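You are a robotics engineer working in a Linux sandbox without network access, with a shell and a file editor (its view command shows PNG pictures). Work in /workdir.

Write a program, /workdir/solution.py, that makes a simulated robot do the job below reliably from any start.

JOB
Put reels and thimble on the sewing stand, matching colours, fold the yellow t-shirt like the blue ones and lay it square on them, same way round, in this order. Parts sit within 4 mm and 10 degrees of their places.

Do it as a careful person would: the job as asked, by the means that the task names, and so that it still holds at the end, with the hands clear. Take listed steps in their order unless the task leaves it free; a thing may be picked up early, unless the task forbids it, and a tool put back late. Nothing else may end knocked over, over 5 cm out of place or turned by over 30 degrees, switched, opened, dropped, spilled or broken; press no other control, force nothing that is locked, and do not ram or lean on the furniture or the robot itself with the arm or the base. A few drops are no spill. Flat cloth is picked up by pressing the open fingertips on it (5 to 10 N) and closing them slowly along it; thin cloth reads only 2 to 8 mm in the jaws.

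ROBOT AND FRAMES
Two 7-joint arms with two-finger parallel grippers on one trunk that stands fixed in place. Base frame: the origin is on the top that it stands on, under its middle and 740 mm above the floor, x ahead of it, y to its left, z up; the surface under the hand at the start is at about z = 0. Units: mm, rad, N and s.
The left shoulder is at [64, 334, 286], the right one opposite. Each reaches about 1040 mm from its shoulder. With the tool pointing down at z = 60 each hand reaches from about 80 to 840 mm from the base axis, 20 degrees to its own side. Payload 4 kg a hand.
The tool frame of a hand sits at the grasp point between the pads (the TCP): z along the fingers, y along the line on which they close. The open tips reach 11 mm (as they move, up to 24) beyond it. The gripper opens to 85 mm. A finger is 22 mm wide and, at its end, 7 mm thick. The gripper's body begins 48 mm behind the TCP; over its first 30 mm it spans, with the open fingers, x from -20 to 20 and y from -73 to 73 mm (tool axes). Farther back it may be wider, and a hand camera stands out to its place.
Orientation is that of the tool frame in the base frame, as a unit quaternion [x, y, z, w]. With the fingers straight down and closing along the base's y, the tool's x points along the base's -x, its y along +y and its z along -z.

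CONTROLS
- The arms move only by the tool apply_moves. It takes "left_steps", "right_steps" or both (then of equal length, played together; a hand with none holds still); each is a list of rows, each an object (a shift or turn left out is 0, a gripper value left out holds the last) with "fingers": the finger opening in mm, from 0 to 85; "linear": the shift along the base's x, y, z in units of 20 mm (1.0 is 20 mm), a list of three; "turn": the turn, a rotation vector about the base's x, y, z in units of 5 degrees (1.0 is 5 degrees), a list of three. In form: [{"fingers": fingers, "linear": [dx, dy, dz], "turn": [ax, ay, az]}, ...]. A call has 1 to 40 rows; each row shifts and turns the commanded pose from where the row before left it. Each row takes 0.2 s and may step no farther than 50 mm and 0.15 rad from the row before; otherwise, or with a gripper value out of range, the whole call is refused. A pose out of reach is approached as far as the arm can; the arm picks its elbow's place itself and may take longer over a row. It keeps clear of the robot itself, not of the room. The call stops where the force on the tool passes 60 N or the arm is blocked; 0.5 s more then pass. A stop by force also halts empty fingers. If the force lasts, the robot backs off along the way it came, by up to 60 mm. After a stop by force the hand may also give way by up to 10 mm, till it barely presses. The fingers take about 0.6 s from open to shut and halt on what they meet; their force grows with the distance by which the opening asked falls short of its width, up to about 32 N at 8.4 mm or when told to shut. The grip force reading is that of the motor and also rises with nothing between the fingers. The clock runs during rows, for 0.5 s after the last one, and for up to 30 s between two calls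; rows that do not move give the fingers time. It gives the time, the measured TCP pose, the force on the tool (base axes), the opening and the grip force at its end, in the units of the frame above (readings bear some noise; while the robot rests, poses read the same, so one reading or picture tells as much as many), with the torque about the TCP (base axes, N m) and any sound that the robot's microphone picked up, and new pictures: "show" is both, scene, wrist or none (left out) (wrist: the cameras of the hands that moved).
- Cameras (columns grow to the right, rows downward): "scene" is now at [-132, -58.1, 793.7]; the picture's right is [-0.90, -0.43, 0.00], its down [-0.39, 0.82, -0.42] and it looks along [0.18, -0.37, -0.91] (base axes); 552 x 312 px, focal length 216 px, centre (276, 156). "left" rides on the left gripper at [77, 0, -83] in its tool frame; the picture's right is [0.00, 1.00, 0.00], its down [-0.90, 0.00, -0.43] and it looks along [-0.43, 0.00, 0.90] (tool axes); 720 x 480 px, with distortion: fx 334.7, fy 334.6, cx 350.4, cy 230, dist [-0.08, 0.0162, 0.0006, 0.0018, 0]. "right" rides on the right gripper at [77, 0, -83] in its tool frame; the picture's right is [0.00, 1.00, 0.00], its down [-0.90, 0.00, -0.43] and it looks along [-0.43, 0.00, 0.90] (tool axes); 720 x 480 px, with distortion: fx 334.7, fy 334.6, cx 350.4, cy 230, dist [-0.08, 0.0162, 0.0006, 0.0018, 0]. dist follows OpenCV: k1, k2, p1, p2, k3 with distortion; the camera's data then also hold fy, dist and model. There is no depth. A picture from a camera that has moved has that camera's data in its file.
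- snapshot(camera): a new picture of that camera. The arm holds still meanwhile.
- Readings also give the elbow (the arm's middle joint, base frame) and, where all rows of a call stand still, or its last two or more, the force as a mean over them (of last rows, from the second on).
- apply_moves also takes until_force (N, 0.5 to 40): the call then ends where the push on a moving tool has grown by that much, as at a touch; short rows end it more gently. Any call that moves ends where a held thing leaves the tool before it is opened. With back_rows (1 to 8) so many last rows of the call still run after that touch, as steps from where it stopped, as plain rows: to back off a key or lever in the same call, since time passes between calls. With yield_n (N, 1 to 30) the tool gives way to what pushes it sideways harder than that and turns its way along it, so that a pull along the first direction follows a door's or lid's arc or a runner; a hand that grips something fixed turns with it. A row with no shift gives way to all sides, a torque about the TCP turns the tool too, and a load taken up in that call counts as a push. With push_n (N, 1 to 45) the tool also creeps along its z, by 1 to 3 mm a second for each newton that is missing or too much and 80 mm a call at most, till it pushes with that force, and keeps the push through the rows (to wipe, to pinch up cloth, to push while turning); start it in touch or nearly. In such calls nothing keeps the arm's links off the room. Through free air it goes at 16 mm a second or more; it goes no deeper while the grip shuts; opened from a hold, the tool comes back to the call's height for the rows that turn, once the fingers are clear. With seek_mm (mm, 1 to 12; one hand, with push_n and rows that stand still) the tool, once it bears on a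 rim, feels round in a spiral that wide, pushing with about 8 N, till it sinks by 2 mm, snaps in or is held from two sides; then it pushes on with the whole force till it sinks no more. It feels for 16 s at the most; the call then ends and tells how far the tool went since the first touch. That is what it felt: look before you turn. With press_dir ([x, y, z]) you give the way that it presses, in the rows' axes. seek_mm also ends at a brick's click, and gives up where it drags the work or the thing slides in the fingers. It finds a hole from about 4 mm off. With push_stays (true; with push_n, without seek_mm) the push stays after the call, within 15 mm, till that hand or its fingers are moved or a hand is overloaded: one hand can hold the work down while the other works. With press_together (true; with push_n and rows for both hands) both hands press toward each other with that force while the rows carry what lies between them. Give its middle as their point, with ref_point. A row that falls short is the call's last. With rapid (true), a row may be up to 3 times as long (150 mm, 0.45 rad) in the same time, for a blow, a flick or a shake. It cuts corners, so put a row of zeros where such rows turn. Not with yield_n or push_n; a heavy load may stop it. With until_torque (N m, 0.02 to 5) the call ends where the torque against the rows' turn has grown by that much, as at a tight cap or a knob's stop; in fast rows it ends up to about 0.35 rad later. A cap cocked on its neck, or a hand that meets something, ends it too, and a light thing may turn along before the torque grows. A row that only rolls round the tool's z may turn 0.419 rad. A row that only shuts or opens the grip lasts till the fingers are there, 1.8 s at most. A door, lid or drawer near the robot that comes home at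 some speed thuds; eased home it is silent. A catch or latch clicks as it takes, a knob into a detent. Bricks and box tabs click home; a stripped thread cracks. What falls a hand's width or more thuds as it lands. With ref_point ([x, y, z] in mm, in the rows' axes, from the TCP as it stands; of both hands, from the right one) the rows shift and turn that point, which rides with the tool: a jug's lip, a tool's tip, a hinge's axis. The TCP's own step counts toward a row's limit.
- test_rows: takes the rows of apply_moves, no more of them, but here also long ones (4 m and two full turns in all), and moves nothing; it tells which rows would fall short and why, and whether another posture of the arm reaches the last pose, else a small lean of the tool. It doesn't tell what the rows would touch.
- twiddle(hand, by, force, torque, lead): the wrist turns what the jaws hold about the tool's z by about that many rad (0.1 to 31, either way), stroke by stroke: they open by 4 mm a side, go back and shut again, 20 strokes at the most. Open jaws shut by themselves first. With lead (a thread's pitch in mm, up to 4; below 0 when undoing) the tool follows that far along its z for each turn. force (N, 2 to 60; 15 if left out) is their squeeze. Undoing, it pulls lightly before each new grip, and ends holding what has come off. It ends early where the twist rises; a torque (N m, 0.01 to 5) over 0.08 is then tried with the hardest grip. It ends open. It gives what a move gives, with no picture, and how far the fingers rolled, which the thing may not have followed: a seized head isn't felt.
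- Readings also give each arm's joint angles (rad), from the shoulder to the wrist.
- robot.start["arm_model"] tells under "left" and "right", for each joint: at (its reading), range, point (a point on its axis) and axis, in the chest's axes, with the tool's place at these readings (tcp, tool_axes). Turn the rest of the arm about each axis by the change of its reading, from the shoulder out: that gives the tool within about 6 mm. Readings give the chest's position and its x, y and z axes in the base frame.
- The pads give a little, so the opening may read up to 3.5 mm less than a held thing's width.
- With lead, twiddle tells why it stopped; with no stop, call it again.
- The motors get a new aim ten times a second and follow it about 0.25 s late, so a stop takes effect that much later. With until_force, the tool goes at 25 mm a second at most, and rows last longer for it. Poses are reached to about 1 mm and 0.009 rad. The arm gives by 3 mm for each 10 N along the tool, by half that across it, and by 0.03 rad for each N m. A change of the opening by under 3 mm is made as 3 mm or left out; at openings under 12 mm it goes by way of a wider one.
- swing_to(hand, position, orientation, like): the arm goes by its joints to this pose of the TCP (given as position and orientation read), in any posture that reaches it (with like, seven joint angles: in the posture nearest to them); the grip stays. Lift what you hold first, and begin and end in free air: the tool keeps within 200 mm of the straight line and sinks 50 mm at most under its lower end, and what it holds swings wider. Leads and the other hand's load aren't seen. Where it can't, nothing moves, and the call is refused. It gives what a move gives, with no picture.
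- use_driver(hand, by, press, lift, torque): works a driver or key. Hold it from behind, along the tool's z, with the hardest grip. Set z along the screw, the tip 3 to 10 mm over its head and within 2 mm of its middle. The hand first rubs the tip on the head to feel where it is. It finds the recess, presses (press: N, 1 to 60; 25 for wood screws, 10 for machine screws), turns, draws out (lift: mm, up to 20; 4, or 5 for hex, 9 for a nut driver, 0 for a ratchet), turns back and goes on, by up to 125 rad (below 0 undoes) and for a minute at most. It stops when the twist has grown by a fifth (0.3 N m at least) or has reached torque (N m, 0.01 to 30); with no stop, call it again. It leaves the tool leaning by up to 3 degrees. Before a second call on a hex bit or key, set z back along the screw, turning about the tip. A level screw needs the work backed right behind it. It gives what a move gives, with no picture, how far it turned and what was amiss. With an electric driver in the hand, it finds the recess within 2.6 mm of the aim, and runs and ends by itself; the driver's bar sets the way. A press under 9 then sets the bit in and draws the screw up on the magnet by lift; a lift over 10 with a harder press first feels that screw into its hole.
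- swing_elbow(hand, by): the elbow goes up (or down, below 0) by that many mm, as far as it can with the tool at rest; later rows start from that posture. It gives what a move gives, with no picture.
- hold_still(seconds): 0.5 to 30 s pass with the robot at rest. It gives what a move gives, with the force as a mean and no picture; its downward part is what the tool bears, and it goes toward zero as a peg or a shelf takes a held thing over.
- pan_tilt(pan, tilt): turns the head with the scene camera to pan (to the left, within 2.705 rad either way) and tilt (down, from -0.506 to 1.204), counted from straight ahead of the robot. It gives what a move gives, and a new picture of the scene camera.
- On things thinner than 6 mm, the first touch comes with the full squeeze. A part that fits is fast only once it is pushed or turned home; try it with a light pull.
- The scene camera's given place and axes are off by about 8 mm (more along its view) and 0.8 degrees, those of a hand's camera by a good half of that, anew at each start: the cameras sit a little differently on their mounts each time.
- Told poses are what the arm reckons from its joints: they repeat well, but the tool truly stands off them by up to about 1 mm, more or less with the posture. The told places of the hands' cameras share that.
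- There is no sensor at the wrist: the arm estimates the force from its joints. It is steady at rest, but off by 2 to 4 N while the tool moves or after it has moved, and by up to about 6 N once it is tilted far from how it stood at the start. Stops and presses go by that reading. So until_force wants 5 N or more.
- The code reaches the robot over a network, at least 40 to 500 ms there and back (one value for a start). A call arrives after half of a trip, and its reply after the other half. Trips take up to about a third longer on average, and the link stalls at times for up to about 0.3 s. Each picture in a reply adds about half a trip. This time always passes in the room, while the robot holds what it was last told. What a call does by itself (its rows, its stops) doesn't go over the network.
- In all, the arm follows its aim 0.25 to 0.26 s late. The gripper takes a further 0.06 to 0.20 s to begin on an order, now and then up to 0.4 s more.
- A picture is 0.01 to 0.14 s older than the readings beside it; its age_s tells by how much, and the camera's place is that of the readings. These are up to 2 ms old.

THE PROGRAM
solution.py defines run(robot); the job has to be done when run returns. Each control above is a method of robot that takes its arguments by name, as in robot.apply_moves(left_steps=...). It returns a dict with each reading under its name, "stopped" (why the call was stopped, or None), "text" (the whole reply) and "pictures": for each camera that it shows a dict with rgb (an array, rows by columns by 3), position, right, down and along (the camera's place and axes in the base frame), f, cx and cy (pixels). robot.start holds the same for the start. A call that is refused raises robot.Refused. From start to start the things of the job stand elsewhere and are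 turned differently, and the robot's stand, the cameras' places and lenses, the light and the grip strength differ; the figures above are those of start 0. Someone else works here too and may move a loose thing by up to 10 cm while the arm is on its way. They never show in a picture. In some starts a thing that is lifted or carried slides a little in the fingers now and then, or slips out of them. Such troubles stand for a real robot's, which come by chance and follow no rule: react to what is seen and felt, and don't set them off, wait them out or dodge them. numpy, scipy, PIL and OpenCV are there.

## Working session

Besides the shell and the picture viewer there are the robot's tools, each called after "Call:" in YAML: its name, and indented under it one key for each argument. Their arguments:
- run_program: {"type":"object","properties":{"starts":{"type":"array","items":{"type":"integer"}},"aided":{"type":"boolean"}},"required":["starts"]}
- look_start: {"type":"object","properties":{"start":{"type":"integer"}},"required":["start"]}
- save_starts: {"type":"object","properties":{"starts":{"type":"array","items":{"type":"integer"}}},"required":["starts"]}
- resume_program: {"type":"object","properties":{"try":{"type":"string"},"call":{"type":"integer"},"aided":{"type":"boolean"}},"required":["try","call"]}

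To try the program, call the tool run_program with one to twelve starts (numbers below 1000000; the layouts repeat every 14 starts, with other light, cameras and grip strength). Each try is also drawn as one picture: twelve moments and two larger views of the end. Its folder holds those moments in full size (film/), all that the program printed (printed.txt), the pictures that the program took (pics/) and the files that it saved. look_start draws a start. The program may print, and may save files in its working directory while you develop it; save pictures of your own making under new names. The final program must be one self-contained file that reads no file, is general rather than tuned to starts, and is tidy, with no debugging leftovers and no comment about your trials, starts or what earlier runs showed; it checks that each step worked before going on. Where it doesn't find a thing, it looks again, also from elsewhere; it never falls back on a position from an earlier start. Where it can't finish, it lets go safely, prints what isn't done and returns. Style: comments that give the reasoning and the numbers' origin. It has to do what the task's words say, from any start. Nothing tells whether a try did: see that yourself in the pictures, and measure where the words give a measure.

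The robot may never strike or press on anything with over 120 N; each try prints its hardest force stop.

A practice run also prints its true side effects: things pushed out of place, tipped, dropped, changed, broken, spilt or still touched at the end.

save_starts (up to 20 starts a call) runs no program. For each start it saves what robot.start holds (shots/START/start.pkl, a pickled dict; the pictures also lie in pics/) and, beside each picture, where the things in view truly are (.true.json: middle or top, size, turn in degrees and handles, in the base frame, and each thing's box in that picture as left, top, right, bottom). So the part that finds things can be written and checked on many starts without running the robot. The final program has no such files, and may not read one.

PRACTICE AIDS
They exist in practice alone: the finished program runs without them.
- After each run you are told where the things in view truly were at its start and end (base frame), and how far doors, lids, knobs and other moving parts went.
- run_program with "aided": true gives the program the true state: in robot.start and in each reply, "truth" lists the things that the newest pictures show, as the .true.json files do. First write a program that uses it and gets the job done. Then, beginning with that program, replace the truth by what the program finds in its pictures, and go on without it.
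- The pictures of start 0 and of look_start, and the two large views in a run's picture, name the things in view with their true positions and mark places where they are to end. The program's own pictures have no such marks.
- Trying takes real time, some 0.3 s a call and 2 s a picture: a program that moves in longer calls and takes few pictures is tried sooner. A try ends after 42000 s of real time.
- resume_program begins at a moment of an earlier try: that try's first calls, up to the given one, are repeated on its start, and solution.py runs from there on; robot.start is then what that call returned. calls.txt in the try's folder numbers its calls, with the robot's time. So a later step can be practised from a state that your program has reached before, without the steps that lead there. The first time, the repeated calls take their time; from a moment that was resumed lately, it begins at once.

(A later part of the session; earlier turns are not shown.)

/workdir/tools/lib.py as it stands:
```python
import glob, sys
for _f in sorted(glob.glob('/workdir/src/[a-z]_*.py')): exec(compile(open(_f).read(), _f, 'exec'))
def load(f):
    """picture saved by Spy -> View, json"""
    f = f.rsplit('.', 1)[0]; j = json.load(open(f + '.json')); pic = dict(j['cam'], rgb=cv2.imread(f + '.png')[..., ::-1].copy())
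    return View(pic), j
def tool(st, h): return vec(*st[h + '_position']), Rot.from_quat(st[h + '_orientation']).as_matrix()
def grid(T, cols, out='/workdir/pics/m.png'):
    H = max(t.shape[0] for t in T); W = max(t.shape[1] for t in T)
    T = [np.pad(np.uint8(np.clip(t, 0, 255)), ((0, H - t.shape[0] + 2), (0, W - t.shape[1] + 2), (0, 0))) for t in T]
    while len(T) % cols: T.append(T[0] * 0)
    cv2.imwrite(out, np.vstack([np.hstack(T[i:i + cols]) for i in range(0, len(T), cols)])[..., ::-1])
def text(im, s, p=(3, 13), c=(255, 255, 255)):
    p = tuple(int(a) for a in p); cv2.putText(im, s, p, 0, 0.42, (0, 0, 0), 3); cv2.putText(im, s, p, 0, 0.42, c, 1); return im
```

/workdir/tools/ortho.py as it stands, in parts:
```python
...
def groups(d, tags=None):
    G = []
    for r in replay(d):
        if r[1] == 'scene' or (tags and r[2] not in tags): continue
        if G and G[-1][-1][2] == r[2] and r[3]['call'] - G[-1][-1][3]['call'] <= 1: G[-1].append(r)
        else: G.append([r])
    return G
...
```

Call:
run_program:
  starts: [0,1,2,3,4,5,6,7,8,9,10,11]
  aided: true

```text
start 0: the program ran to its end; ended at 789 s after 286 calls; force stops 0; side effects: mended tee is still touched; picture: runs/019_start0/film.png
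truly, at the start (base frame, mm): sewing stand middle [76.0, -673.0, 31.0], turned 161.0 degrees; green thread reel middle [327.0, -705.0, 19.0], turned -4.0 degrees; blue thread reel middle [381.0, -575.0, 19.0], turned -59.0 degrees; red thread reel middle [173.0, -440.0, 19.0], turned -121.0 degrees; white thread reel middle [402.0, -435.0, 19.0], turned -100.0 degrees; brass thimble middle [328.0, -450.0, 12.0], turned 49.0 degrees; yellow t-shirt middle [204.0, -246.0, 33.0], its own corners (two of the hem, then the upper outer ends) [[182.0, -308.0, 2.0], [208.0, -286.0, 1.0], [206.0, -171.0, 1.0], [208.0, -329.0, 1.0]], the middle of its top edge [159.0, -279.0, 30.0], 21% lying open; leaflet middle [-140.0, -614.0, 133.0], turned 87.0 degrees; folded blue t-shirt middle [307.0, 64.0, 31.0], turned 69.0 degrees; folded blue t-shirt middle [312.0, 67.0, 10.0], turned 66.0 degrees
truly, at the end (base frame, mm): sewing stand middle [76.0, -673.0, 31.0], turned 161.0 degrees; green thread reel middle [37.0, -692.0, 35.0], turned -49.0 degrees; blue thread reel middle [95.0, -711.0, 35.0], turned -112.0 degrees; red thread reel middle [115.0, -655.0, 35.0], turned -112.0 degrees; white thread reel middle [56.0, -634.0, 35.0], turned -155.0 degrees; brass thimble middle [76.0, -673.0, 56.0], turned 40.0 degrees; yellow t-shirt middle [316.0, -317.0, 7.0], its own corners (two of the hem, then the upper outer ends) [[298.0, -484.0, 2.0], [234.0, -182.0, 2.0], [247.0, -144.0, 1.0], [323.0, -519.0, 1.0]], the middle of its top edge [185.0, -338.0, 2.0], 56% lying open; folded blue t-shirt middle [307.0, 64.0, 31.0], turned 69.0 degrees; folded blue t-shirt middle [312.0, 67.0, 10.0], turned 66.0 degrees
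0 789 5422 [] gr302 sp332 fl369 sp384 fl424 ha458 fl492 ha533 fl570 ha610 fl646 ha687 fl723 ha763 TimeUp

start 1: the program ran to its end; ended at 664 s after 254 calls; force stops 0; side effects: mended tee is still touched; picture: runs/019_start1/film.png
truly, at the start (base frame, mm): sewing stand middle [282.0, -581.0, 31.0], turned -64.0 degrees; green thread reel middle [447.0, -422.0, 19.0], turned 62.0 degrees; blue thread reel middle [315.0, -786.0, 19.0], turned 93.0 degrees; red thread reel middle [443.0, -778.0, 19.0], turned 87.0 degrees; white thread reel middle [356.0, -716.0, 19.0], turned -21.0 degrees; brass thimble middle [478.0, -621.0, 12.0], turned 67.0 degrees; yellow t-shirt middle [345.0, -308.0, 33.0], its own corners (two of the hem, then the upper outer ends) [[338.0, -374.0, 2.0], [358.0, -347.0, 1.0], [329.0, -235.0, 1.0], [368.0, -388.0, 1.0]], the middle of its top edge [308.0, -351.0, 30.0], 21% lying open; folded blue t-shirt middle [317.0, 47.0, 31.0], turned 82.0 degrees; leaflet middle [-80.0, -657.0, 133.0], turned 88.0 degrees; folded blue t-shirt middle [319.0, 61.0, 10.0], turned 80.0 degrees
truly, at the end (base frame, mm): sewing stand middle [282.0, -581.0, 31.0], turned -64.0 degrees; green thread reel middle [323.0, -596.0, 35.0], turned 39.0 degrees; blue thread reel middle [297.0, -540.0, 35.0], turned 89.0 degrees; red thread reel middle [242.0, -567.0, 35.0], turned 87.0 degrees; white thread reel middle [267.0, -622.0, 35.0], turned -21.0 degrees; brass thimble middle [283.0, -582.0, 56.0], turned 68.0 degrees; yellow t-shirt middle [219.0, -299.0, 8.0], its own corners (two of the hem, then the upper outer ends) [[428.0, -465.0, 2.0], [407.0, -153.0, 12.0], [170.0, -68.0, 30.0], [145.0, -544.0, 16.0]],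 the middle of its top edge [194.0, -286.0, 11.0], 68% lying open; folded blue t-shirt middle [317.0, 47.0, 31.0], turned 82.0 degrees; folded blue t-shirt middle [319.0, 61.0, 10.0], turned 80.0 degrees; leaflet middle [-80.0, -657.0, 133.0], turned 88.0 degrees
1 664 5422 [] gr151 sp187 gr223 sp256 ha292 fl328 sp346 fl382 ha421 !stopped in row 11 (right hand): the arm  ha448 !stopped in row 11 (right hand): the arm  gr476 sp507 fl542 gr573 sp605 fl639 TimeUp

start 2: the program ran to its end; ended at 643 s after 236 calls; force stops 0; side effects: mended tee is still touched; picture: runs/019_start2/film.png
truly, at the start (base frame, mm): sewing stand middle [153.0, -624.0, 31.0], turned 89.0 degrees; green thread reel middle [256.0, -412.0, 19.0], turned -67.0 degrees; blue thread reel middle [310.0, -438.0, 19.0], turned -79.0 degrees; red thread reel middle [265.0, -666.0, 19.0], turned 176.0 degrees; white thread reel middle [407.0, -468.0, 19.0], turned -24.0 degrees; brass thimble middle [314.0, -604.0, 12.0], turned 59.0 degrees; yellow t-shirt middle [270.0, -225.0, 33.0], its own corners (two of the hem, then the upper outer ends) [[281.0, -291.0, 2.0], [293.0, -260.0, 1.0], [236.0, -159.0, 1.0], [314.0, -296.0, 1.0]], the middle of its top edge [246.0, -276.0, 30.0], 21% lying open; leaflet middle [-61.0, -624.0, 133.0], turned 98.0 degrees; folded blue t-shirt middle [282.0, 69.0, 31.0], turned 105.0 degrees; folded blue t-shirt middle [279.0, 71.0, 10.0], turned 102.0 degrees
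truly, at the end (base frame, mm): sewing stand middle [153.0, -625.0, 31.0], turned 89.0 degrees; green thread reel middle [123.0, -595.0, 35.0], turned -111.0 degrees; blue thread reel middle [122.0, -655.0, 35.0], turned -147.0 degrees; red thread reel middle [183.0, -657.0, 35.0], turned 179.0 degrees; white thread reel middle [184.0, -596.0, 35.0], turned -92.0 degrees; brass thimble middle [152.0, -625.0, 56.0], turned 38.0 degrees; yellow t-shirt middle [336.0, -304.0, 217.0], its own corners (two of the hem, then the upper outer ends) [[339.0, -463.0, 13.0], [351.0, -166.0, 9.0], [333.0, -99.0, 309.0], [335.0, -526.0, 316.0]], the middle of its top edge [265.0, -292.0, 310.0], 25% lying open; folded blue t-shirt middle [282.0, 69.0, 31.0], turned 105.0 degrees; folded blue t-shirt middle [279.0, 71.0, 10.0], turned 102.0 degrees
2 643 5419 [] gr157 sp190 fl255 ha291 gr331 sp362 fl400 ha445 fl478 ha517 fl553 ha591 fl627 TimeUp

start 3: the program ran to its end; ended at 773 s after 275 calls; force stops 0; side effects: mended tee is still touched; picture: runs/019_start3/film.png
truly, at the start (base frame, mm): sewing stand middle [186.0, -593.0, 31.0], turned 161.0 degrees; green thread reel middle [411.0, -551.0, 19.0], turned -38.0 degrees; blue thread reel middle [420.0, -492.0, 19.0], turned -7.0 degrees; red thread reel middle [402.0, -640.0, 19.0], turned 117.0 degrees; white thread reel middle [457.0, -701.0, 19.0], turned -160.0 degrees; brass thimble middle [238.0, -359.0, 12.0], turned 71.0 degrees; yellow t-shirt middle [249.0, -243.0, 33.0], its own corners (two of the hem, then the upper outer ends) [[267.0, -307.0, 2.0], [275.0, -275.0, 1.0], [208.0, -181.0, 1.0], [300.0, -309.0, 1.0]], the middle of its top edge [230.0, -296.0, 30.0],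 21% lying open; leaflet middle [-73.0, -654.0, 133.0], turned 88.0 degrees; folded blue t-shirt middle [231.0, -18.0, 31.0], turned 84.0 degrees; folded blue t-shirt middle [234.0, -4.0, 10.0], turned 81.0 degrees
truly, at the end (base frame, mm): sewing stand middle [186.0, -595.0, 31.0], turned 161.0 degrees; green thread reel middle [148.0, -613.0, 35.0], turned -82.0 degrees; blue thread reel middle [205.0, -633.0, 35.0], turned -44.0 degrees; red thread reel middle [224.0, -576.0, 35.0], turned 111.0 degrees; white thread reel middle [168.0, -555.0, 35.0], turned 179.0 degrees; brass thimble middle [186.0, -594.0, 56.0], turned -176.0 degrees; yellow t-shirt middle [296.0, -409.0, 5.0], its own corners (two of the hem, then the upper outer ends) [[359.0, -419.0, 6.0], [320.0, -680.0, 2.0], [537.0, -414.0, 1.0], [84.0, -259.0, 7.0]], the middle of its top edge [344.0, -231.0, 2.0], 72% lying open; folded blue t-shirt middle [231.0, -18.0, 31.0], turned 84.0 degrees; folded blue t-shirt middle [234.0, -4.0, 10.0], turned 81.0 degrees
3 773 5400 [] fl207 sp218 fl259 sp279 fl319 sp328 fl366 ha411 !the fingers shut on nothing ha457 !the fingers shut on nothing gr506 sp530 fl566 sp583 ha620 !the fingers shut on nothing ha648 !the fingers shut on nothing gr673 sp703 fl743 !neither cuff lies free fl753 !neither cuff lies free gr761 TimeUp

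start 4: the program ran to its end; ended at 617 s after 219 calls; force stops 0; side effects: mended tee is still touched; picture: runs/019_start4/film.png
truly, at the start (base frame, mm): sewing stand middle [262.0, -586.0, 31.0], turned 39.0 degrees; green thread reel middle [428.0, -780.0, 19.0], turned -75.0 degrees; blue thread reel middle [462.0, -573.0, 19.0], turned -153.0 degrees; red thread reel middle [416.0, -446.0, 19.0], turned -2.0 degrees; white thread reel middle [402.0, -691.0, 19.0], turned 153.0 degrees; brass thimble middle [469.0, -623.0, 12.0], turned -167.0 degrees; yellow t-shirt middle [242.0, -334.0, 33.0], its own corners (two of the hem, then the upper outer ends) [[264.0, -397.0, 2.0], [270.0, -364.0, 1.0], [197.0, -275.0, 1.0], [297.0, -397.0, 1.0]], the middle of its top edge [227.0, -388.0, 30.0], 21% lying open; folded blue t-shirt middle [256.0, -22.0, 31.0], turned 75.0 degrees; folded blue t-shirt middle [260.0, -13.0, 10.0], turned 73.0 degrees
truly, at the end (base frame, mm): sewing stand middle [263.0, -586.0, 31.0], turned 39.0 degrees; green thread reel middle [267.0, -543.0, 35.0], turned -69.0 degrees; white thread reel middle [305.0, -590.0, 35.0], turned 158.0 degrees; brass thimble middle [263.0, -585.0, 56.0], turned -166.0 degrees; yellow t-shirt middle [416.0, -205.0, 36.0], its own corners (two of the hem, then the upper outer ends) [[434.0, -378.0, 2.0], [475.0, -177.0, 2.0], [403.0, -21.0, 142.0], [399.0, -392.0, 9.0]], the middle of its top edge [339.0, -162.0, 2.0], 32% lying open; folded blue t-shirt middle [256.0, -22.0, 31.0], turned 75.0 degrees; folded blue t-shirt middle [260.0, -13.0, 10.0], turned 73.0 degrees
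4 617 5536 [] fl156 sp174 gr216 sp253 fl314 sp324 fl364 ha412 fl447 sp459 fl521 ha552 fl587 sp598 TimeUp

start 5: the program ran to its end; ended at 917 s after 242 calls; force stops 0; side effects: mended tee is still touched; picture: runs/019_start5/film.png
truly, at the start (base frame, mm): sewing stand middle [53.0, -158.0, 31.0], turned -50.0 degrees; green thread reel middle [209.0, -147.0, 19.0], turned -60.0 degrees; blue thread reel middle [330.0, -48.0, 19.0], turned 27.0 degrees; red thread reel middle [212.0, -241.0, 19.0], turned -175.0 degrees; white thread reel middle [293.0, -303.0, 19.0], turned 9.0 degrees; brass thimble middle [144.0, -7.0, 12.0], turned 124.0 degrees; yellow t-shirt middle [219.0, 161.0, 33.0], its own corners (two of the hem, then the upper outer ends) [[214.0, 95.0, 2.0], [233.0, 122.0, 1.0], [202.0, 234.0, 1.0], [245.0, 82.0, 1.0]], the middle of its top edge [183.0, 117.0, 30.0], 21% lying open
truly, at the end (base frame, mm): sewing stand middle [53.0, -158.0, 31.0], turned -50.0 degrees; green thread reel middle [212.0, -157.0, 19.0], turned -57.0 degrees; blue thread reel middle [336.0, -49.0, 19.0], turned 34.0 degrees; red thread reel middle [115.0, -224.0, 19.0], turned -179.0 degrees; white thread reel middle [293.0, -303.0, 19.0], turned 9.0 degrees; brass thimble middle [143.0, -13.0, 12.0], turned 116.0 degrees; yellow t-shirt middle [193.0, 295.0, 37.0], its own corners (two of the hem, then the upper outer ends) [[177.0, 90.0, 3.0], [224.0, 311.0, 1.0], [226.0, 467.0, 176.0], [251.0, 112.0, 13.0]], the middle of its top edge [255.0, 365.0, 2.0], 32% lying open; folded blue t-shirt middle [202.0, 584.0, 31.0], turned 97.0 degrees; folded blue t-shirt middle [197.0, 583.0, 10.0], turned 96.0 degrees
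5 917 5460 ['red', 'green', 'blue', 'white', 'thimble'] gr409 sp444 fl487 ha528 !stopped in row 5 (right hand): the held  gr571 sp606 fl643 ha682 fl723 ha768 !stopped in row 14 (left hand): the held  gr808 sp842 fl882 sp902 TimeUp

start 6: the program ran to its end; ended at 700 s after 241 calls; force stops 0; side effects: mended tee is still touched; picture: runs/019_start6/film.png
truly, at the start (base frame, mm): sewing stand middle [286.0, -639.0, 31.0], turned -7.0 degrees; green thread reel middle [304.0, -800.0, 19.0], turned 168.0 degrees; blue thread reel middle [405.0, -803.0, 19.0], turned 98.0 degrees; red thread reel middle [409.0, -597.0, 19.0], turned 83.0 degrees; white thread reel middle [456.0, -529.0, 19.0], turned -166.0 degrees; brass thimble middle [423.0, -656.0, 12.0], turned 15.0 degrees; yellow t-shirt middle [310.0, -330.0, 33.0], its own corners (two of the hem, then the upper outer ends) [[323.0, -395.0, 2.0], [333.0, -363.0, 1.0], [273.0, -265.0, 1.0], [356.0, -399.0, 1.0]], the middle of its top edge [287.0, -381.0, 30.0], 21% lying open; leaflet middle [-24.0, -612.0, 133.0], turned 81.0 degrees; folded blue t-shirt middle [247.0, 104.0, 31.0], turned 57.0 degrees; folded blue t-shirt middle [255.0, 106.0, 10.0], turned 55.0 degrees
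truly, at the end (base frame, mm): sewing stand middle [289.0, -645.0, 31.0], turned -7.0 degrees; green thread reel middle [322.0, -619.0, 35.0], turned -143.0 degrees; blue thread reel middle [263.0, -610.0, 35.0], turned 110.0 degrees; red thread reel middle [256.0, -670.0, 35.0], turned 38.0 degrees; yellow t-shirt middle [229.0, -279.0, 8.0], its own corners (two of the hem, then the upper outer ends) [[358.0, -404.0, 2.0], [182.0, -551.0, 21.0], [371.0, -306.0, 1.0], [295.0, -80.0, 6.0]], the middle of its top edge [217.0, -92.0, 7.0], 51% lying open; folded blue t-shirt middle [243.0, 110.0, 31.0], turned 56.0 degrees; folded blue t-shirt middle [251.0, 112.0, 10.0], turned 53.0 degrees; leaflet middle [-24.0, -612.0, 133.0], turned 81.0 degrees
6 700 5463 [] gr234 sp270 ha310 fi350 fl414 !neither cuff lies free gr422 sp447 fl490 ha524 fi566 fl629 !neither cuff lies free gr637 sp668 TimeUp

start 7: the program ran to its end; ended at 582 s after 201 calls; force stops 0; side effects: mended tee is still touched; picture: runs/019_start7/film.png
truly, at the start (base frame, mm): sewing stand middle [204.0, 707.0, 31.0], turned 178.0 degrees; green thread reel middle [201.0, 473.0, 19.0], turned -126.0 degrees; blue thread reel middle [68.0, 632.0, 19.0], turned -85.0 degrees; red thread reel middle [151.0, 578.0, 19.0], turned -63.0 degrees; white thread reel middle [90.0, 708.0, 19.0], turned -43.0 degrees; brass thimble middle [-30.0, 475.0, 12.0], turned 154.0 degrees; yellow t-shirt middle [145.0, 168.0, 33.0], its own corners (two of the hem, then the upper outer ends) [[158.0, 233.0, 2.0], [136.0, 208.0, 1.0], [154.0, 93.0, 1.0], [129.0, 249.0, 1.0]], the middle of its top edge [185.0, 207.0, 30.0], 21% lying open; folded blue t-shirt middle [242.0,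 -75.0, 31.0], turned -76.0 degrees; folded blue t-shirt middle [244.0, -77.0, 10.0], turned -79.0 degrees
truly, at the end (base frame, mm): sewing stand middle [205.0, 707.0, 31.0], turned 176.0 degrees; green thread reel middle [173.0, 678.0, 35.0], turned -106.0 degrees; blue thread reel middle [233.0, 674.0, 35.0], turned -84.0 degrees; red thread reel middle [238.0, 736.0, 35.0], turned -113.0 degrees; white thread reel middle [176.0, 740.0, 35.0], turned -67.0 degrees; brass thimble middle [204.0, 707.0, 56.0], turned 48.0 degrees; yellow t-shirt middle [182.0, 297.0, 10.0], its own corners (two of the hem, then the upper outer ends) [[129.0, 567.0, 10.0], [296.0, 422.0, 4.0], [249.0, 118.0, 9.0], [272.0, 324.0, 13.0]], the middle of its top edge [128.0, 126.0, 1.0], 50% lying open; folded blue t-shirt middle [251.0, -83.0, 31.0], turned -93.0 degrees; folded blue t-shirt middle [244.0, -77.0, 10.0], turned -79.0 degrees; leaflet middle [467.0, 591.0, 133.0], turned -96.0 degrees
7 582 5444 [] gr210 sp242 !the fingers shut on nothing gr308 sp335 gr414 sp444 gr482 sp516 gr575 TimeUp

start 8: the program ran to its end; ended at 608 s after 224 calls; force stops 0; side effects: mended tee is still touched; picture: runs/019_start8/film.png
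truly, at the start (base frame, mm): sewing stand middle [43.0, -689.0, 31.0], turned 105.0 degrees; green thread reel middle [279.0, -743.0, 19.0], turned -140.0 degrees; blue thread reel middle [247.0, -568.0, 19.0], turned 169.0 degrees; red thread reel middle [344.0, -604.0, 19.0], turned 172.0 degrees; white thread reel middle [298.0, -667.0, 19.0], turned -40.0 degrees; brass thimble middle [391.0, -542.0, 12.0], turned -123.0 degrees; yellow t-shirt middle [231.0, -303.0, 33.0], its own corners (two of the hem, then the upper outer ends) [[247.0, -367.0, 2.0], [256.0, -335.0, 1.0], [191.0, -240.0, 1.0], [280.0, -370.0, 1.0]], the middle of its top edge [211.0, -356.0, 30.0], 21% lying open; folded blue t-shirt middle [221.0, 66.0, 31.0], turned 76.0 degrees; folded blue t-shirt middle [225.0, 75.0, 10.0], turned 73.0 degrees
truly, at the end (base frame, mm): sewing stand middle [43.0, -687.0, 31.0], turned 104.0 degrees; green thread reel middle [6.0, -664.0, 35.0], turned -158.0 degrees; blue thread reel middle [21.0, -723.0, 35.0], turned 122.0 degrees; red thread reel middle [80.0, -710.0, 35.0], turned 126.0 degrees; white thread reel middle [65.0, -650.0, 35.0], turned -86.0 degrees; brass thimble middle [43.0, -686.0, 56.0], turned 158.0 degrees; yellow t-shirt middle [274.0, -392.0, 34.0], its own corners (two of the hem, then the upper outer ends) [[294.0, -475.0, 2.0], [235.0, -236.0, 2.0], [192.0, -226.0, 1.0], [238.0, -596.0, 154.0]], the middle of its top edge [207.0, -439.0, 5.0], 36% lying open; folded blue t-shirt middle [221.0, 66.0, 31.0], turned 76.0 degrees; folded blue t-shirt middle [225.0, 75.0, 10.0], turned 73.0 degrees; leaflet middle [-184.0, -598.0, 133.0], turned 88.0 degrees
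8 608 5404 [] fl170 sp182 fl222 sp238 fl278 ha311 fl345 ha386 fl419 ha456 fl492 ha531 gr569 sp599 TimeUp

start 9: the program ran to its end; ended at 604 s after 200 calls; force stops 0; side effects: mended tee is still touched; picture: runs/019_start9/film.png
truly, at the start (base frame, mm): sewing stand middle [121.0, -562.0, 31.0], turned 94.0 degrees; green thread reel middle [297.0, -531.0, 19.0], turned 175.0 degrees; blue thread reel middle [355.0, -482.0, 19.0], turned 116.0 degrees; red thread reel middle [406.0, -682.0, 19.0], turned 169.0 degrees; white thread reel middle [397.0, -800.0, 19.0], turned 21.0 degrees; brass thimble middle [485.0, -548.0, 12.0], turned -42.0 degrees; yellow t-shirt middle [354.0, -326.0, 33.0], its own corners (two of the hem, then the upper outer ends) [[364.0, -392.0, 2.0], [376.0, -361.0, 1.0], [321.0, -260.0, 1.0], [397.0, -398.0, 1.0]], the middle of its top edge [329.0, -377.0, 31.0], 21% lying open; leaflet middle [-82.0, -668.0, 133.0], turned 90.0 degrees; folded blue t-shirt middle [330.0, -2.0, 31.0], turned 69.0 degrees; folded blue t-shirt middle [336.0, 1.0, 10.0], turned 66.0 degrees
truly, at the end (base frame, mm): sewing stand middle [123.0, -564.0, 31.0], turned 94.0 degrees; green thread reel middle [90.0, -536.0, 35.0], turned 130.0 degrees; blue thread reel middle [95.0, -597.0, 35.0], turned 67.0 degrees; red thread reel middle [156.0, -591.0, 35.0], turned 146.0 degrees; white thread reel middle [151.0, -531.0, 35.0], turned -46.0 degrees; brass thimble middle [123.0, -564.0, 56.0], turned -91.0 degrees; yellow t-shirt middle [317.0, -566.0, 56.0], its own corners (two of the hem, then the upper outer ends) [[310.0, -553.0, 7.0], [372.0, -645.0, 110.0], [336.0, -445.0, 1.0], [391.0, -634.0, 123.0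]], the middle of its top edge [332.0, -469.0, 16.0], 22% lying open; folded blue t-shirt middle [330.0, -2.0, 31.0], turned 69.0 degrees; folded blue t-shirt middle [336.0, 1.0, 10.0], turned 66.0 degrees; leaflet middle [-82.0, -668.0, 133.0], turned 90.0 degrees
9 604 5437 [] gr193 sp228 gr312 sp350 gr414 !the fingers shut on nothing gr471 sp503 gr566 sp604 TimeUp

start 10: the program ran to its end; ended at 718 s after 256 calls; force stops 0; side effects: mended tee is still touched; picture: runs/019_start10/film.png
truly, at the start (base frame, mm): sewing stand middle [0.0, -161.0, 31.0], turned -16.0 degrees; green thread reel middle [281.0, -194.0, 19.0], turned -172.0 degrees; blue thread reel middle [221.0, -69.0, 19.0], turned -158.0 degrees; red thread reel middle [326.0, -99.0, 19.0], turned 149.0 degrees; white thread reel middle [200.0, -220.0, 19.0], turned 93.0 degrees; yellow t-shirt middle [201.0, 144.0, 33.0], its own corners (two of the hem, then the upper outer ends) [[221.0, 81.0, 2.0], [228.0, 114.0, 1.0], [157.0, 205.0, 1.0], [254.0, 81.0, 1.0]], the middle of its top edge [184.0, 90.0, 30.0], 21% lying open
truly, at the end (base frame, mm): sewing stand middle [0.0, -161.0, 31.0], turned -16.0 degrees; green thread reel middle [37.0, -139.0, 35.0], turned 157.0 degrees; blue thread reel middle [-21.0, -123.0, 35.0], turned -180.0 degrees; red thread reel middle [-38.0, -181.0, 35.0], turned 127.0 degrees; white thread reel middle [21.0, -199.0, 35.0], turned 24.0 degrees; brass thimble middle [0.0, -161.0, 56.0], turned -112.0 degrees; yellow t-shirt middle [552.0, 213.0, 265.0], its own corners (two of the hem, then the upper outer ends) [[540.0, 255.0, 185.0], [583.0, 485.0, 347.0], [587.0, 315.0, 73.0], [537.0, -34.0, 352.0]], the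 middle of its top edge [554.0, 81.0, 168.0], 23% lying open
10 718 5402 [] gr225 sp249 !the left hand did not get where it shoul gr272 !the left hand did not get where it shoul gr308 sp334 fl421 sp432 fl478 sp494 fl542 sp552 fl599 !the fingers shut on nothing fl626 sp639 fl682 sp693 TimeUp

start 11: the program ran to its end; ended at 648 s after 226 calls; force stops 0; side effects: mended tee is still touched; picture: runs/019_start11/film.png
truly, at the start (base frame, mm): sewing stand middle [48.0, -580.0, 31.0], turned 123.0 degrees; green thread reel middle [203.0, -631.0, 19.0], turned 12.0 degrees; blue thread reel middle [342.0, -648.0, 19.0], turned -122.0 degrees; red thread reel middle [292.0, -544.0, 19.0], turned 81.0 degrees; white thread reel middle [325.0, -398.0, 19.0], turned 80.0 degrees; brass thimble middle [268.0, -712.0, 12.0], turned -122.0 degrees; yellow t-shirt middle [142.0, -153.0, 33.0], its own corners (two of the hem, then the upper outer ends) [[130.0, -218.0, 2.0], [151.0, -193.0, 1.0], [133.0, -79.0, 1.0], [158.0, -234.0, 1.0]], the middle of its top edge [102.0, -192.0, 31.0], 20% lying open; leaflet middle [-221.0, -606.0, 133.0], turned 89.0 degrees; folded blue t-shirt middle [200.0, 92.0, 31.0], turned 95.0 degrees
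truly, at the end (base frame, mm): sewing stand middle [48.0, -580.0, 31.0], turned 123.0 degrees; green thread reel middle [5.0, -570.0, 35.0], turned -33.0 degrees; blue thread reel middle [39.0, -622.0, 35.0], turned -158.0 degrees; red thread reel middle [90.0, -589.0, 35.0], turned 36.0 degrees; white thread reel middle [57.0, -537.0, 35.0], turned 14.0 degrees; brass thimble middle [49.0, -580.0, 56.0], turned -144.0 degrees; yellow t-shirt middle [237.0, -341.0, 35.0], its own corners (two of the hem, then the upper outer ends) [[264.0, -285.0, 18.0], [266.0, -105.0, 3.0], [217.0, -213.0, 1.0], [228.0, -546.0, 173.0]], the middle of its top edge [159.0, -413.0, 2.0], 39% lying open; folded blue t-shirt middle [200.0, 92.0, 31.0], turned 95.0 degrees; folded blue t-shirt middle [198.0, 98.0, 10.0], turned 92.0 degrees
11 647 5408 [] gr171 sp201 gr240 sp274 gr362 sp393 gr480 sp515 fl562 !neither cuff lies free fl585 !neither cuff lies free gr607 sp638 TimeUp
```

```bash
cd /workdir && python3 tools/ptest.py 019 flatten,halve 0 2 8 | cut -c1-150
```

```text
0 181 0 COLLAR [ 437.2 -238.   268.7] 0.56 0.002 HEM [ 439.4 -290.5   90.6] 0.79 106080 4.2
0 191 1 COLLAR [ 204.  -344.1   96.5] 0.94 0.045 HALVED 237 0.032 3.8 HEM [ 444.3 -305.4   95.5] 0.29 80504 3.5
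0 204 1 COLLAR [ 113.9 -313.1   95.7] 0.82 0.038 HALVED 405 -0.083 5.3 HEM [ 518.4 -261.6   94.7] 0.57 141176 4.1
0 206 0 COLLAR [ 257.1 -427.   201.1] 0.5 0.001 HEM [ 518.2 -251.1  100.1] 0.21 92336 3.8
0 217 1 COLLAR [ 190.5 -330.7   96.6] 0.88 0.041 HALVED 236 0.016 5.2 HEM [ 422.1 -297.5   98.8] 0.27 80652 3.5
0 229 1 COLLAR [ 107.7 -314.8   98.1] 0.89 0.038 HALVED 412 -0.073 10.2 HEM [ 515.6 -258.2   96.5] 0.55 141920 4.2
0 231 0 COLLAR [ 498.1 -168.   280.7] 0.58 -0.004 HEM [ 523.8 -240.9  106.7] 0.21 92388 3.8
0 241 0 COLLAR [ 341.5 -138.2  341.1] 0.86 -0.001 HEM [ 437.7 -304.4   89.9] 0.28 82828 3.5
0 253 1 COLLAR [ 108.6 -322.4   99. ] 0.91 0.041 HALVED 410 -0.071 9.3 HEM [ 513.2 -264.5   96.7] 0.56 141468 4.1
0 255 0 COLLAR [ 496.  -174.6  280.7] 0.6 -0.005 HEM [ 519.  -254.3  105.4] 0.24 90668 3.9
0 266 1 COLLAR [ 189.5 -333.5   97.3] 0.83 0.042 HALVED 237 0.028 4.0 HEM [ 438.7 -305.5   90.2] 0.21 83028 3.6
0 278 1 COLLAR [ 110.5 -321.    98.6] 0.91 0.04 HALVED 407 -0.044 9.7 HEM [ 509.3 -259.    97.8] 0.55 140260 4.2
0 280 0 COLLAR [ 518.7 -309.7  277.8] 0.54 -0.0 HEM [ 518.4 -247.4  106.9] 0.26 91028 3.7
2 118 0 COLLAR [ 173.4 -386.2   99.3] 0.65 -0.006 HEM [296.1 -97.8 183.9] 0.71 103424 3.7
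2 132 0 COLLAR [ 423.9 -401.3  210.6] 0.63 -0.005 HEM [ 253.1 -293.8  267.7] 0.2 58096 3.2
2 172 0 COLLAR [ 136.4 -186.   104.9] 0.59 -0.0 HEM [ 475.9 -211.5  111.8] 0.68 104484 4.5
2 182 1 COLLAR [ 236.2 -315.4  100.4] 0.95 0.038 HALVED 229 0.014 3.4 HEM [ 469.2 -280.9  105.9] 0.19 77596 3.4
2 194 0 COLLAR [ 104.3 -201.3   86.5] 0.71 -0.002 HEM [ 511.1 -223.8  109.2] 0.72 136860 4.5
2 196 0 COLLAR [ 506.1 -387.   196.9] 0.5 -0.001 HEM [ 374.6 -427.    56. ] 0.11 78612 3.2
2 207 1 COLLAR [ 240.8 -311.4  100.2] 0.9 0.041 HALVED 228 0.021 2.6 HEM [ 477.  -277.5  109. ] 0.19 79240 3.3
2 219 0 COLLAR [ 123.2 -180.9   83.5] 0.75 -0.001 HEM [ 538.1 -200.3  107.7] 0.6 137256 4.1
2 221 0 COLLAR [ 272.7 -130.9  342.1] 0.54 0.001 HEM [ 547.5 -217.1  100.1] 0.23 95640 5.0
2 231 1 COLLAR [ 236.5 -302.7   99. ] 1.02 0.041 HALVED 234 0.037 7.0 HEM [ 482.5 -276.   108.2] 0.21 81060 3.7
8 127 0 COLLAR [ 100.1 -455.2   93.2] 0.6 0.002 HEM [ 405.2 -317.2   87.1] 0.72 101372 4.1
8 138 1 COLLAR [ 179.9 -361.2   90. ] 0.89 0.049 HALVED 233 -0.023 5.4 HEM [ 412.8 -368.5   88.6] 0.29 77900 3.6
8 150 0 COLLAR [ 392.7 -489.6  182.1] 0.53 0.003 HEM [ 469.1 -331.9   90.2] 0.78 126244 4.1
8 152 0 COLLAR [ 490.1 -433.2  273.3] 0.58 0.003 HEM [ 500.2 -332.4   87.3] 0.28 99892 4.3
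8 163 1 COLLAR [ 179.9 -350.3   89.3] 0.93 0.042 HALVED 237 -0.011 4.2 HEM [ 427.6 -343.5   96. ] 0.24 82612 3.6
8 175 0 COLLAR [ 122.9 -474.4   94. ] 0.59 0.009 HEM [ 470.5 -341.8   89.2] 0.87 126492 3.9
8 177 0 COLLAR [ 489.2 -372.9  272.3] 0.52 0.0 HEM [ 500.2 -348.3   83.4] 0.3 100236 3.9
8 187 1 COLLAR [ 177.8 -347.2   90.5] 0.87 0.041 HALVED 237 -0.022 6.5 HEM [ 408.4 -348.6   91.7] 0.23 82860 3.6
8 199 0 COLLAR [ 392.2 -184.3   -1. ] 0.52 -0.001 HEM [ 468.7 -341.8   90. ] 0.76 128388 4.0
8 201 0 COLLAR [ 483.  -449.9  267.4] 0.46 0.005 HEM [ 484.9 -348.9   83.8] 0.24 97988 4.1
8 213 0 COLLAR [ 352.2 -183.5  329.2] 0.74 -0.001 HEM [ 410.5 -356.    87.6] 0.29 81648 3.5
```

View /workdir/pics/m.png

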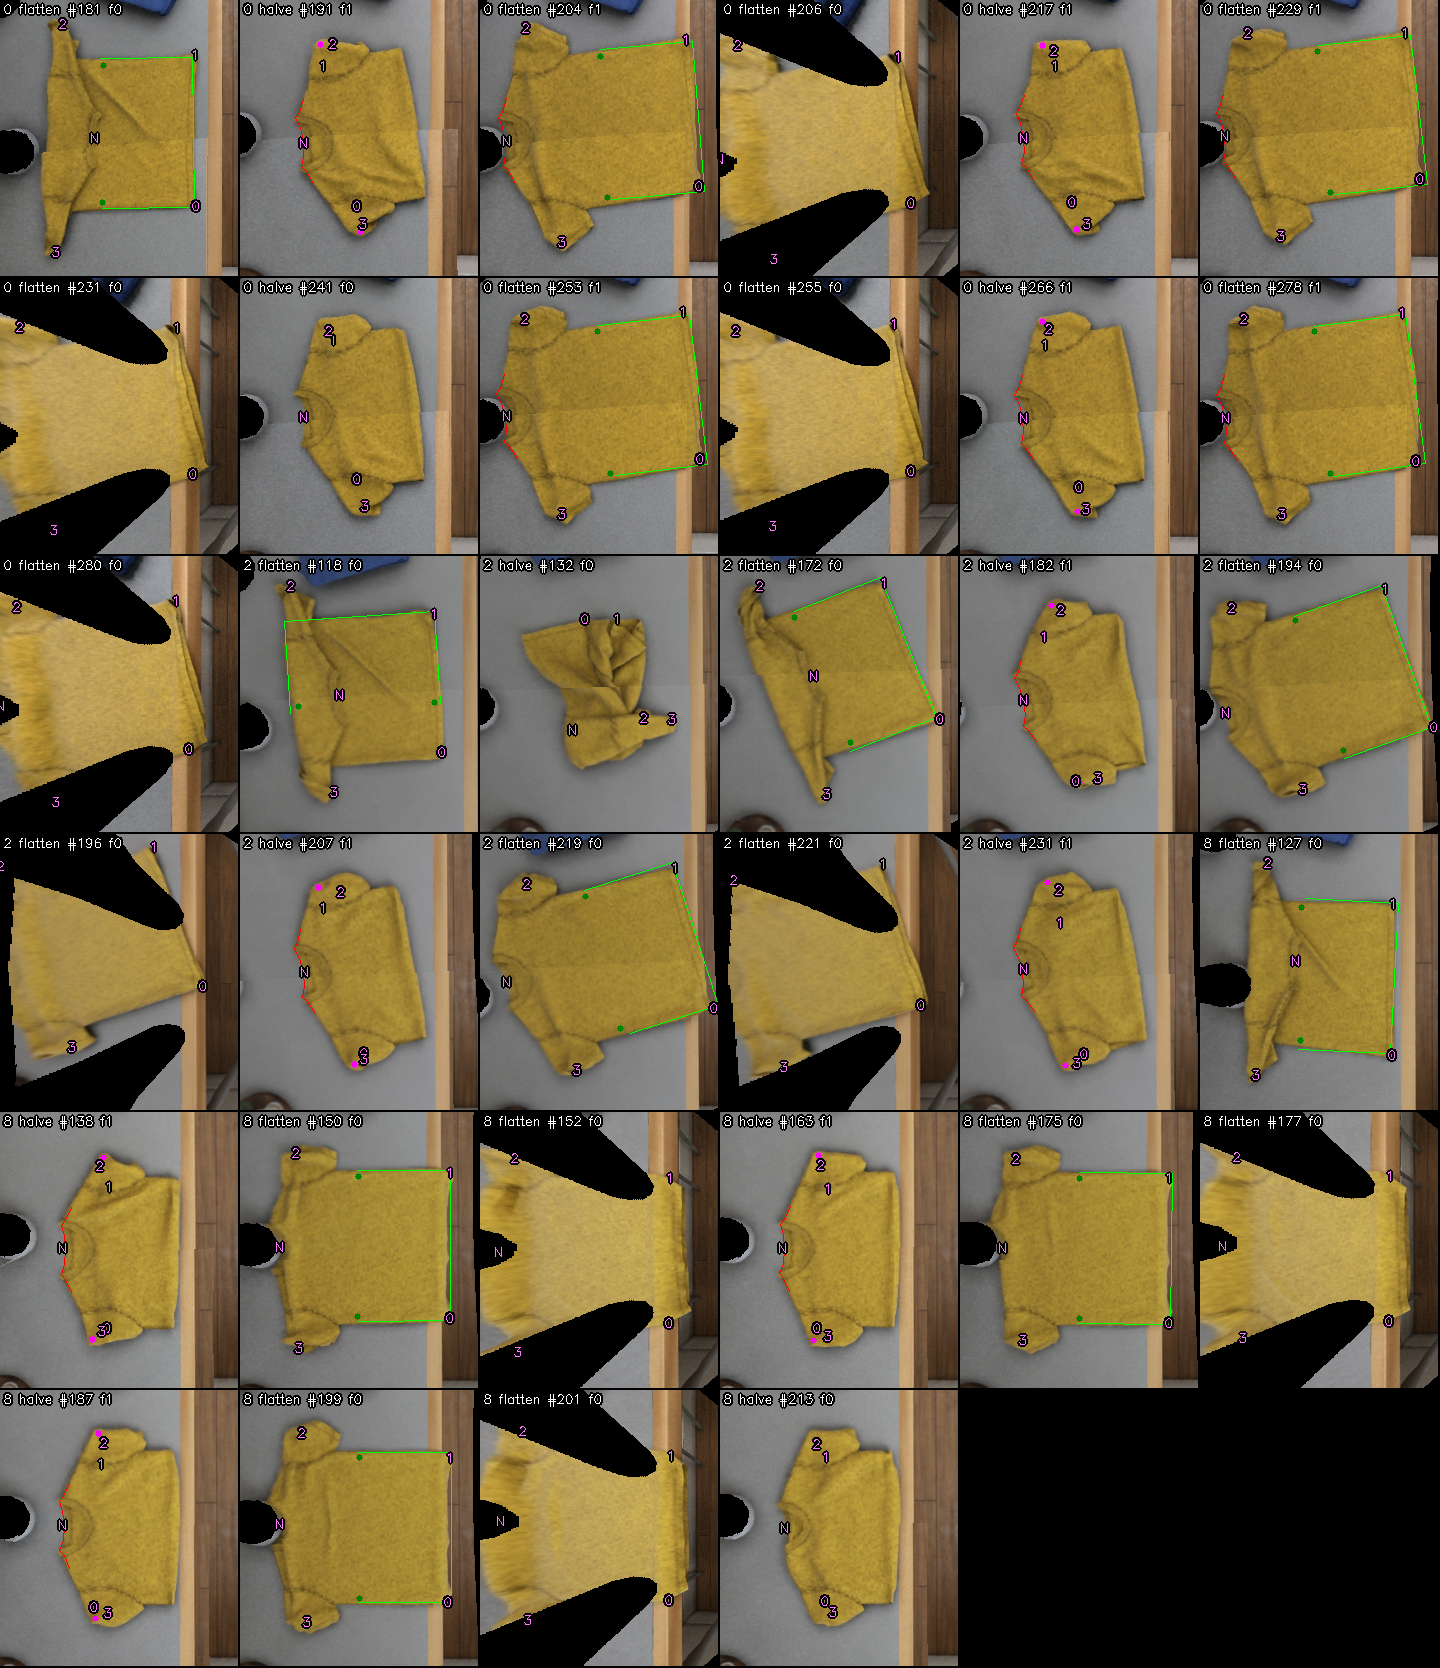

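```bash
cd /workdir && sed -i "s/r\[3\]\['call'\] - G\[-1\]\[-1\]\[3\]\['call'\] <= 1/r[3]['call'] - G[-1][-1][3]['call'] <= 3/" tools/ortho.py && COLS=7 CELL=2.3 python3 tools/ptest.py 019 heap,spread,flatten,halve,finish,after 6 1 3 4 | cut -c1-150
```

```text
6 95 0 COLLAR [ 272.2 -396.5  155.9] 0.82 -0.009 HEM [ 291.3 -199.5  189.4] 0.0 30032 1.8
6 119 0 COLLAR [ 403.5 -166.9  352.9] 0.57 -0.001 HEM [ 466.6 -324.4   85.1] 0.7 127696 4.4
6 131 1 COLLAR [ 248.9 -333.   101.9] 0.86 0.043 HALVED 226 -0.031 2.3 HEM [ 475.3 -290.2   97.5] 0.24 77292 3.5
6 150 1 COLLAR [146.7 165.3  60.3] 0.79 0.034 HALVED 238 0.212 119.7 HEM [313.1 169.1 156.5] 0.29 49320 2.8
6 154 1 COLLAR [147.7 169.2  61.6] 0.91 0.035 HALVED 237 0.205 119.7 HEM [317.2 174.9 155.6] 0.31 50088 2.6
6 176 -1 COLLAR [ 329.9 -162.4  304.4] 1.01 0.003 HEM [ 158.1 -247.7  261.8] 0.18 84420 3.6
6 188 0 COLLAR [ 129.9 -465.8  101.6] 0.58 -0.005 HEM [ 417.4 -290.9   96.5] 0.71 104220 3.9
6 199 1 COLLAR [ 243.2 -323.6  101.3] 1.02 0.04 HALVED 225 -0.029 3.5 HEM [ 465.7 -289.2  101.3] 0.25 77588 3.4
6 219 1 COLLAR [143.3 169.8  60.1] 0.97 0.038 HALVED 226 0.079 103.9 HEM [181.3  51.3 299.1] 0.2 50576 2.4
6 223 1 COLLAR [142.5 168.9  59.1] 0.98 0.039 HALVED 226 0.106 105.4 HEM [175.4  49.6 298.4] 0.2 51484 2.4
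1 74 0 COLLAR [ 403.6 -367.6  208.2] 0.76 -0.006 HEM [ 346.1 -387.4  355.9] 0.0 30004 1.6
1 98 0 COLLAR [ 298.8 -153.   312.3] 0.82 0.002 HEM [ 347.7 -261.3   92.1] 0.16 89000 3.4
1 122 0 COLLAR [ 113.8 -469.2   95.5] 0.66 0.002 HEM [ 416.9 -312.5   87.6] 0.8 106320 3.9
1 134 1 COLLAR [ 244.7 -315.4  100.3] 1.02 0.038 HALVED 235 0.023 5.0 HEM [ 481.9 -284.1   97.3] 0.3 78016 3.2
1 153 -1 COLLAR [ 282.3 -129.7  310.2] 1.07 -0.01 HEM [ 124.3 -234.   268.7] 0.21 80184 2.8
1 168 0 COLLAR [ 127.7 -472.6   96. ] 0.59 0.008 HEM [ 277.8 -469.9    2.5] 0.6 97672 3.6
1 177 0 COLLAR [ 338.7 -465.6  180. ] 0.54 -0.005 HEM [ 277.2 -470.4    2.3] 0.57 98068 3.8
1 187 0 COLLAR [ 123.8 -471.8   95.3] 0.58 0.001 HEM [ 279.7 -472.9    3.1] 0.58 98460 3.8
1 211 -1 COLLAR [ 281.6 -128.9  313.6] 1.11 0.002 HEM [ 126.4 -246.   272.5] 0.15 83396 3.3
1 223 0 COLLAR [ 112.3 -467.    94. ] 0.62 0.0 HEM [ 405.8 -314.    94.5] 0.5 98400 3.6
1 246 -1 COLLAR [ 305.7 -122.6  308.1] 1.11 -0.002 HEM [ 135.2 -221.6  266.7] 0.16 86712 3.3
3 88 0 COLLAR [ 214.4 -310.6  159. ] 0.85 -0.007 HEM [ 219.8 -120.   195. ] 0.0 30452 1.7
3 106 1 COLLAR [ 329.5 -225.7  327.8] 1.02 0.044 HALVED 239 -0.726 5.3 HEM [ 426.9 -304.6  109.2] 0.23 88188 3.6
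3 126 -1 COLLAR [ 456.  -432.5  248.8] 1.11 0.001 HEM [ 299.6 -199.7  193.4] 0.32 106268 3.7
3 143 -1 COLLAR [ 363.5 -241.1  321.7] 1.07 0.003 HEM [ 352.2 -504.8    7.1] 0.18 98040 3.8
3 156 0 COLLAR [ 548.4 -381.   297.2] 0.54 0.005 HEM [ 503.9 -287.3  115.2] 0.65 108184 4.6
3 169 0 COLLAR [ 555.9 -381.1  298.7] 0.67 0.007 HEM [ 290.9 -209.5  204.8] 0.66 107512 4.2
3 184 0 COLLAR [ 554.5 -379.4  297.8] 0.63 0.007 HEM [ 290.4 -212.3  206.1] 0.65 107648 4.2
3 208 1 COLLAR [ 355.2 -196.8  325.7] 1.08 0.045 HALVED 268 -0.856 5.8 HEM [ 353.9 -463.4    9.2] 0.18 94828 3.4
3 225 0 COLLAR [ 262.1 -594.7  118.2] 0.59 0.007 HEM [ 492.8 -326.9  105.6] 0.76 111196 4.5
3 233 0 COLLAR [ 265.  -593.8  118.5] 0.62 0.008 HEM [ 488.5 -329.2  105.8] 0.76 109824 4.4
3 241 0 COLLAR [ 167.5 -353.2  110.5] 0.55 -0.004 HEM [ 483.5 -327.2  107.5] 0.74 107960 4.4
3 264 1 COLLAR [ 341.  -231.8  336.5] 0.97 0.038 HALVED 294 -0.883 17.3 HEM [ 403.5 -502.8   28.3] 0.29 107008 3.7
3 268 1 COLLAR [ 340.8 -231.7  337.1] 0.99 0.04 HALVED 296 -0.913 17.2 HEM [ 403.  -503.3   28.1] 0.29 107188 3.7
4 73 -1 COLLAR [ 210.8 -400.5  162.7] 0.94 -0.002 HEM [ 218.3 -234.1  195.1] 0.0 29868 1.6
4 91 0 COLLAR [ 189.  -208.3  352.2] 0.68 -0.006 HEM [ 300.  -219.9  189. ] 0.13 83940 4.5
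4 121 -1 COLLAR [ 475.  -413.7  253.1] 1.06 0.003 HEM [ 288.4 -192.9  194.9] 0.32 110496 3.7
4 139 -1 COLLAR [ 354.7 -252.3  327.4] 0.91 0.003 HEM [ 467.6 -481.    63.9] 0.17 85228 3.2
4 152 0 COLLAR [ 587.6 -352.4  301.8] 0.5 -0.004 HEM [ 539.7 -256.   115.7] 0.67 109976 4.5
4 165 1 COLLAR [ 271.4 -327.6   89.2] 1.05 0.04 HALVED 233 0.037 2.4 HEM [ 516.3 -350.3   80.7] 0.27 80724 3.4
4 188 -1 COLLAR [ 402.2 -406.3  271.9] 0.98 -0.009 HEM [ 229.9 -426.2  315.3] 0.17 71792 4.2
4 201 0 COLLAR [ 105.2 -167.9   81.8] 0.54 0.01 HEM [ 394.6 -375.2   84. ] 0.74 107764 4.1
4 211 1 COLLAR [ 269.4 -350.3   90.6] 1.05 0.045 HALVED 235 -0.018 2.2 HEM [ 503.3 -346.3   90.1] 0.33 78196 3.2
```

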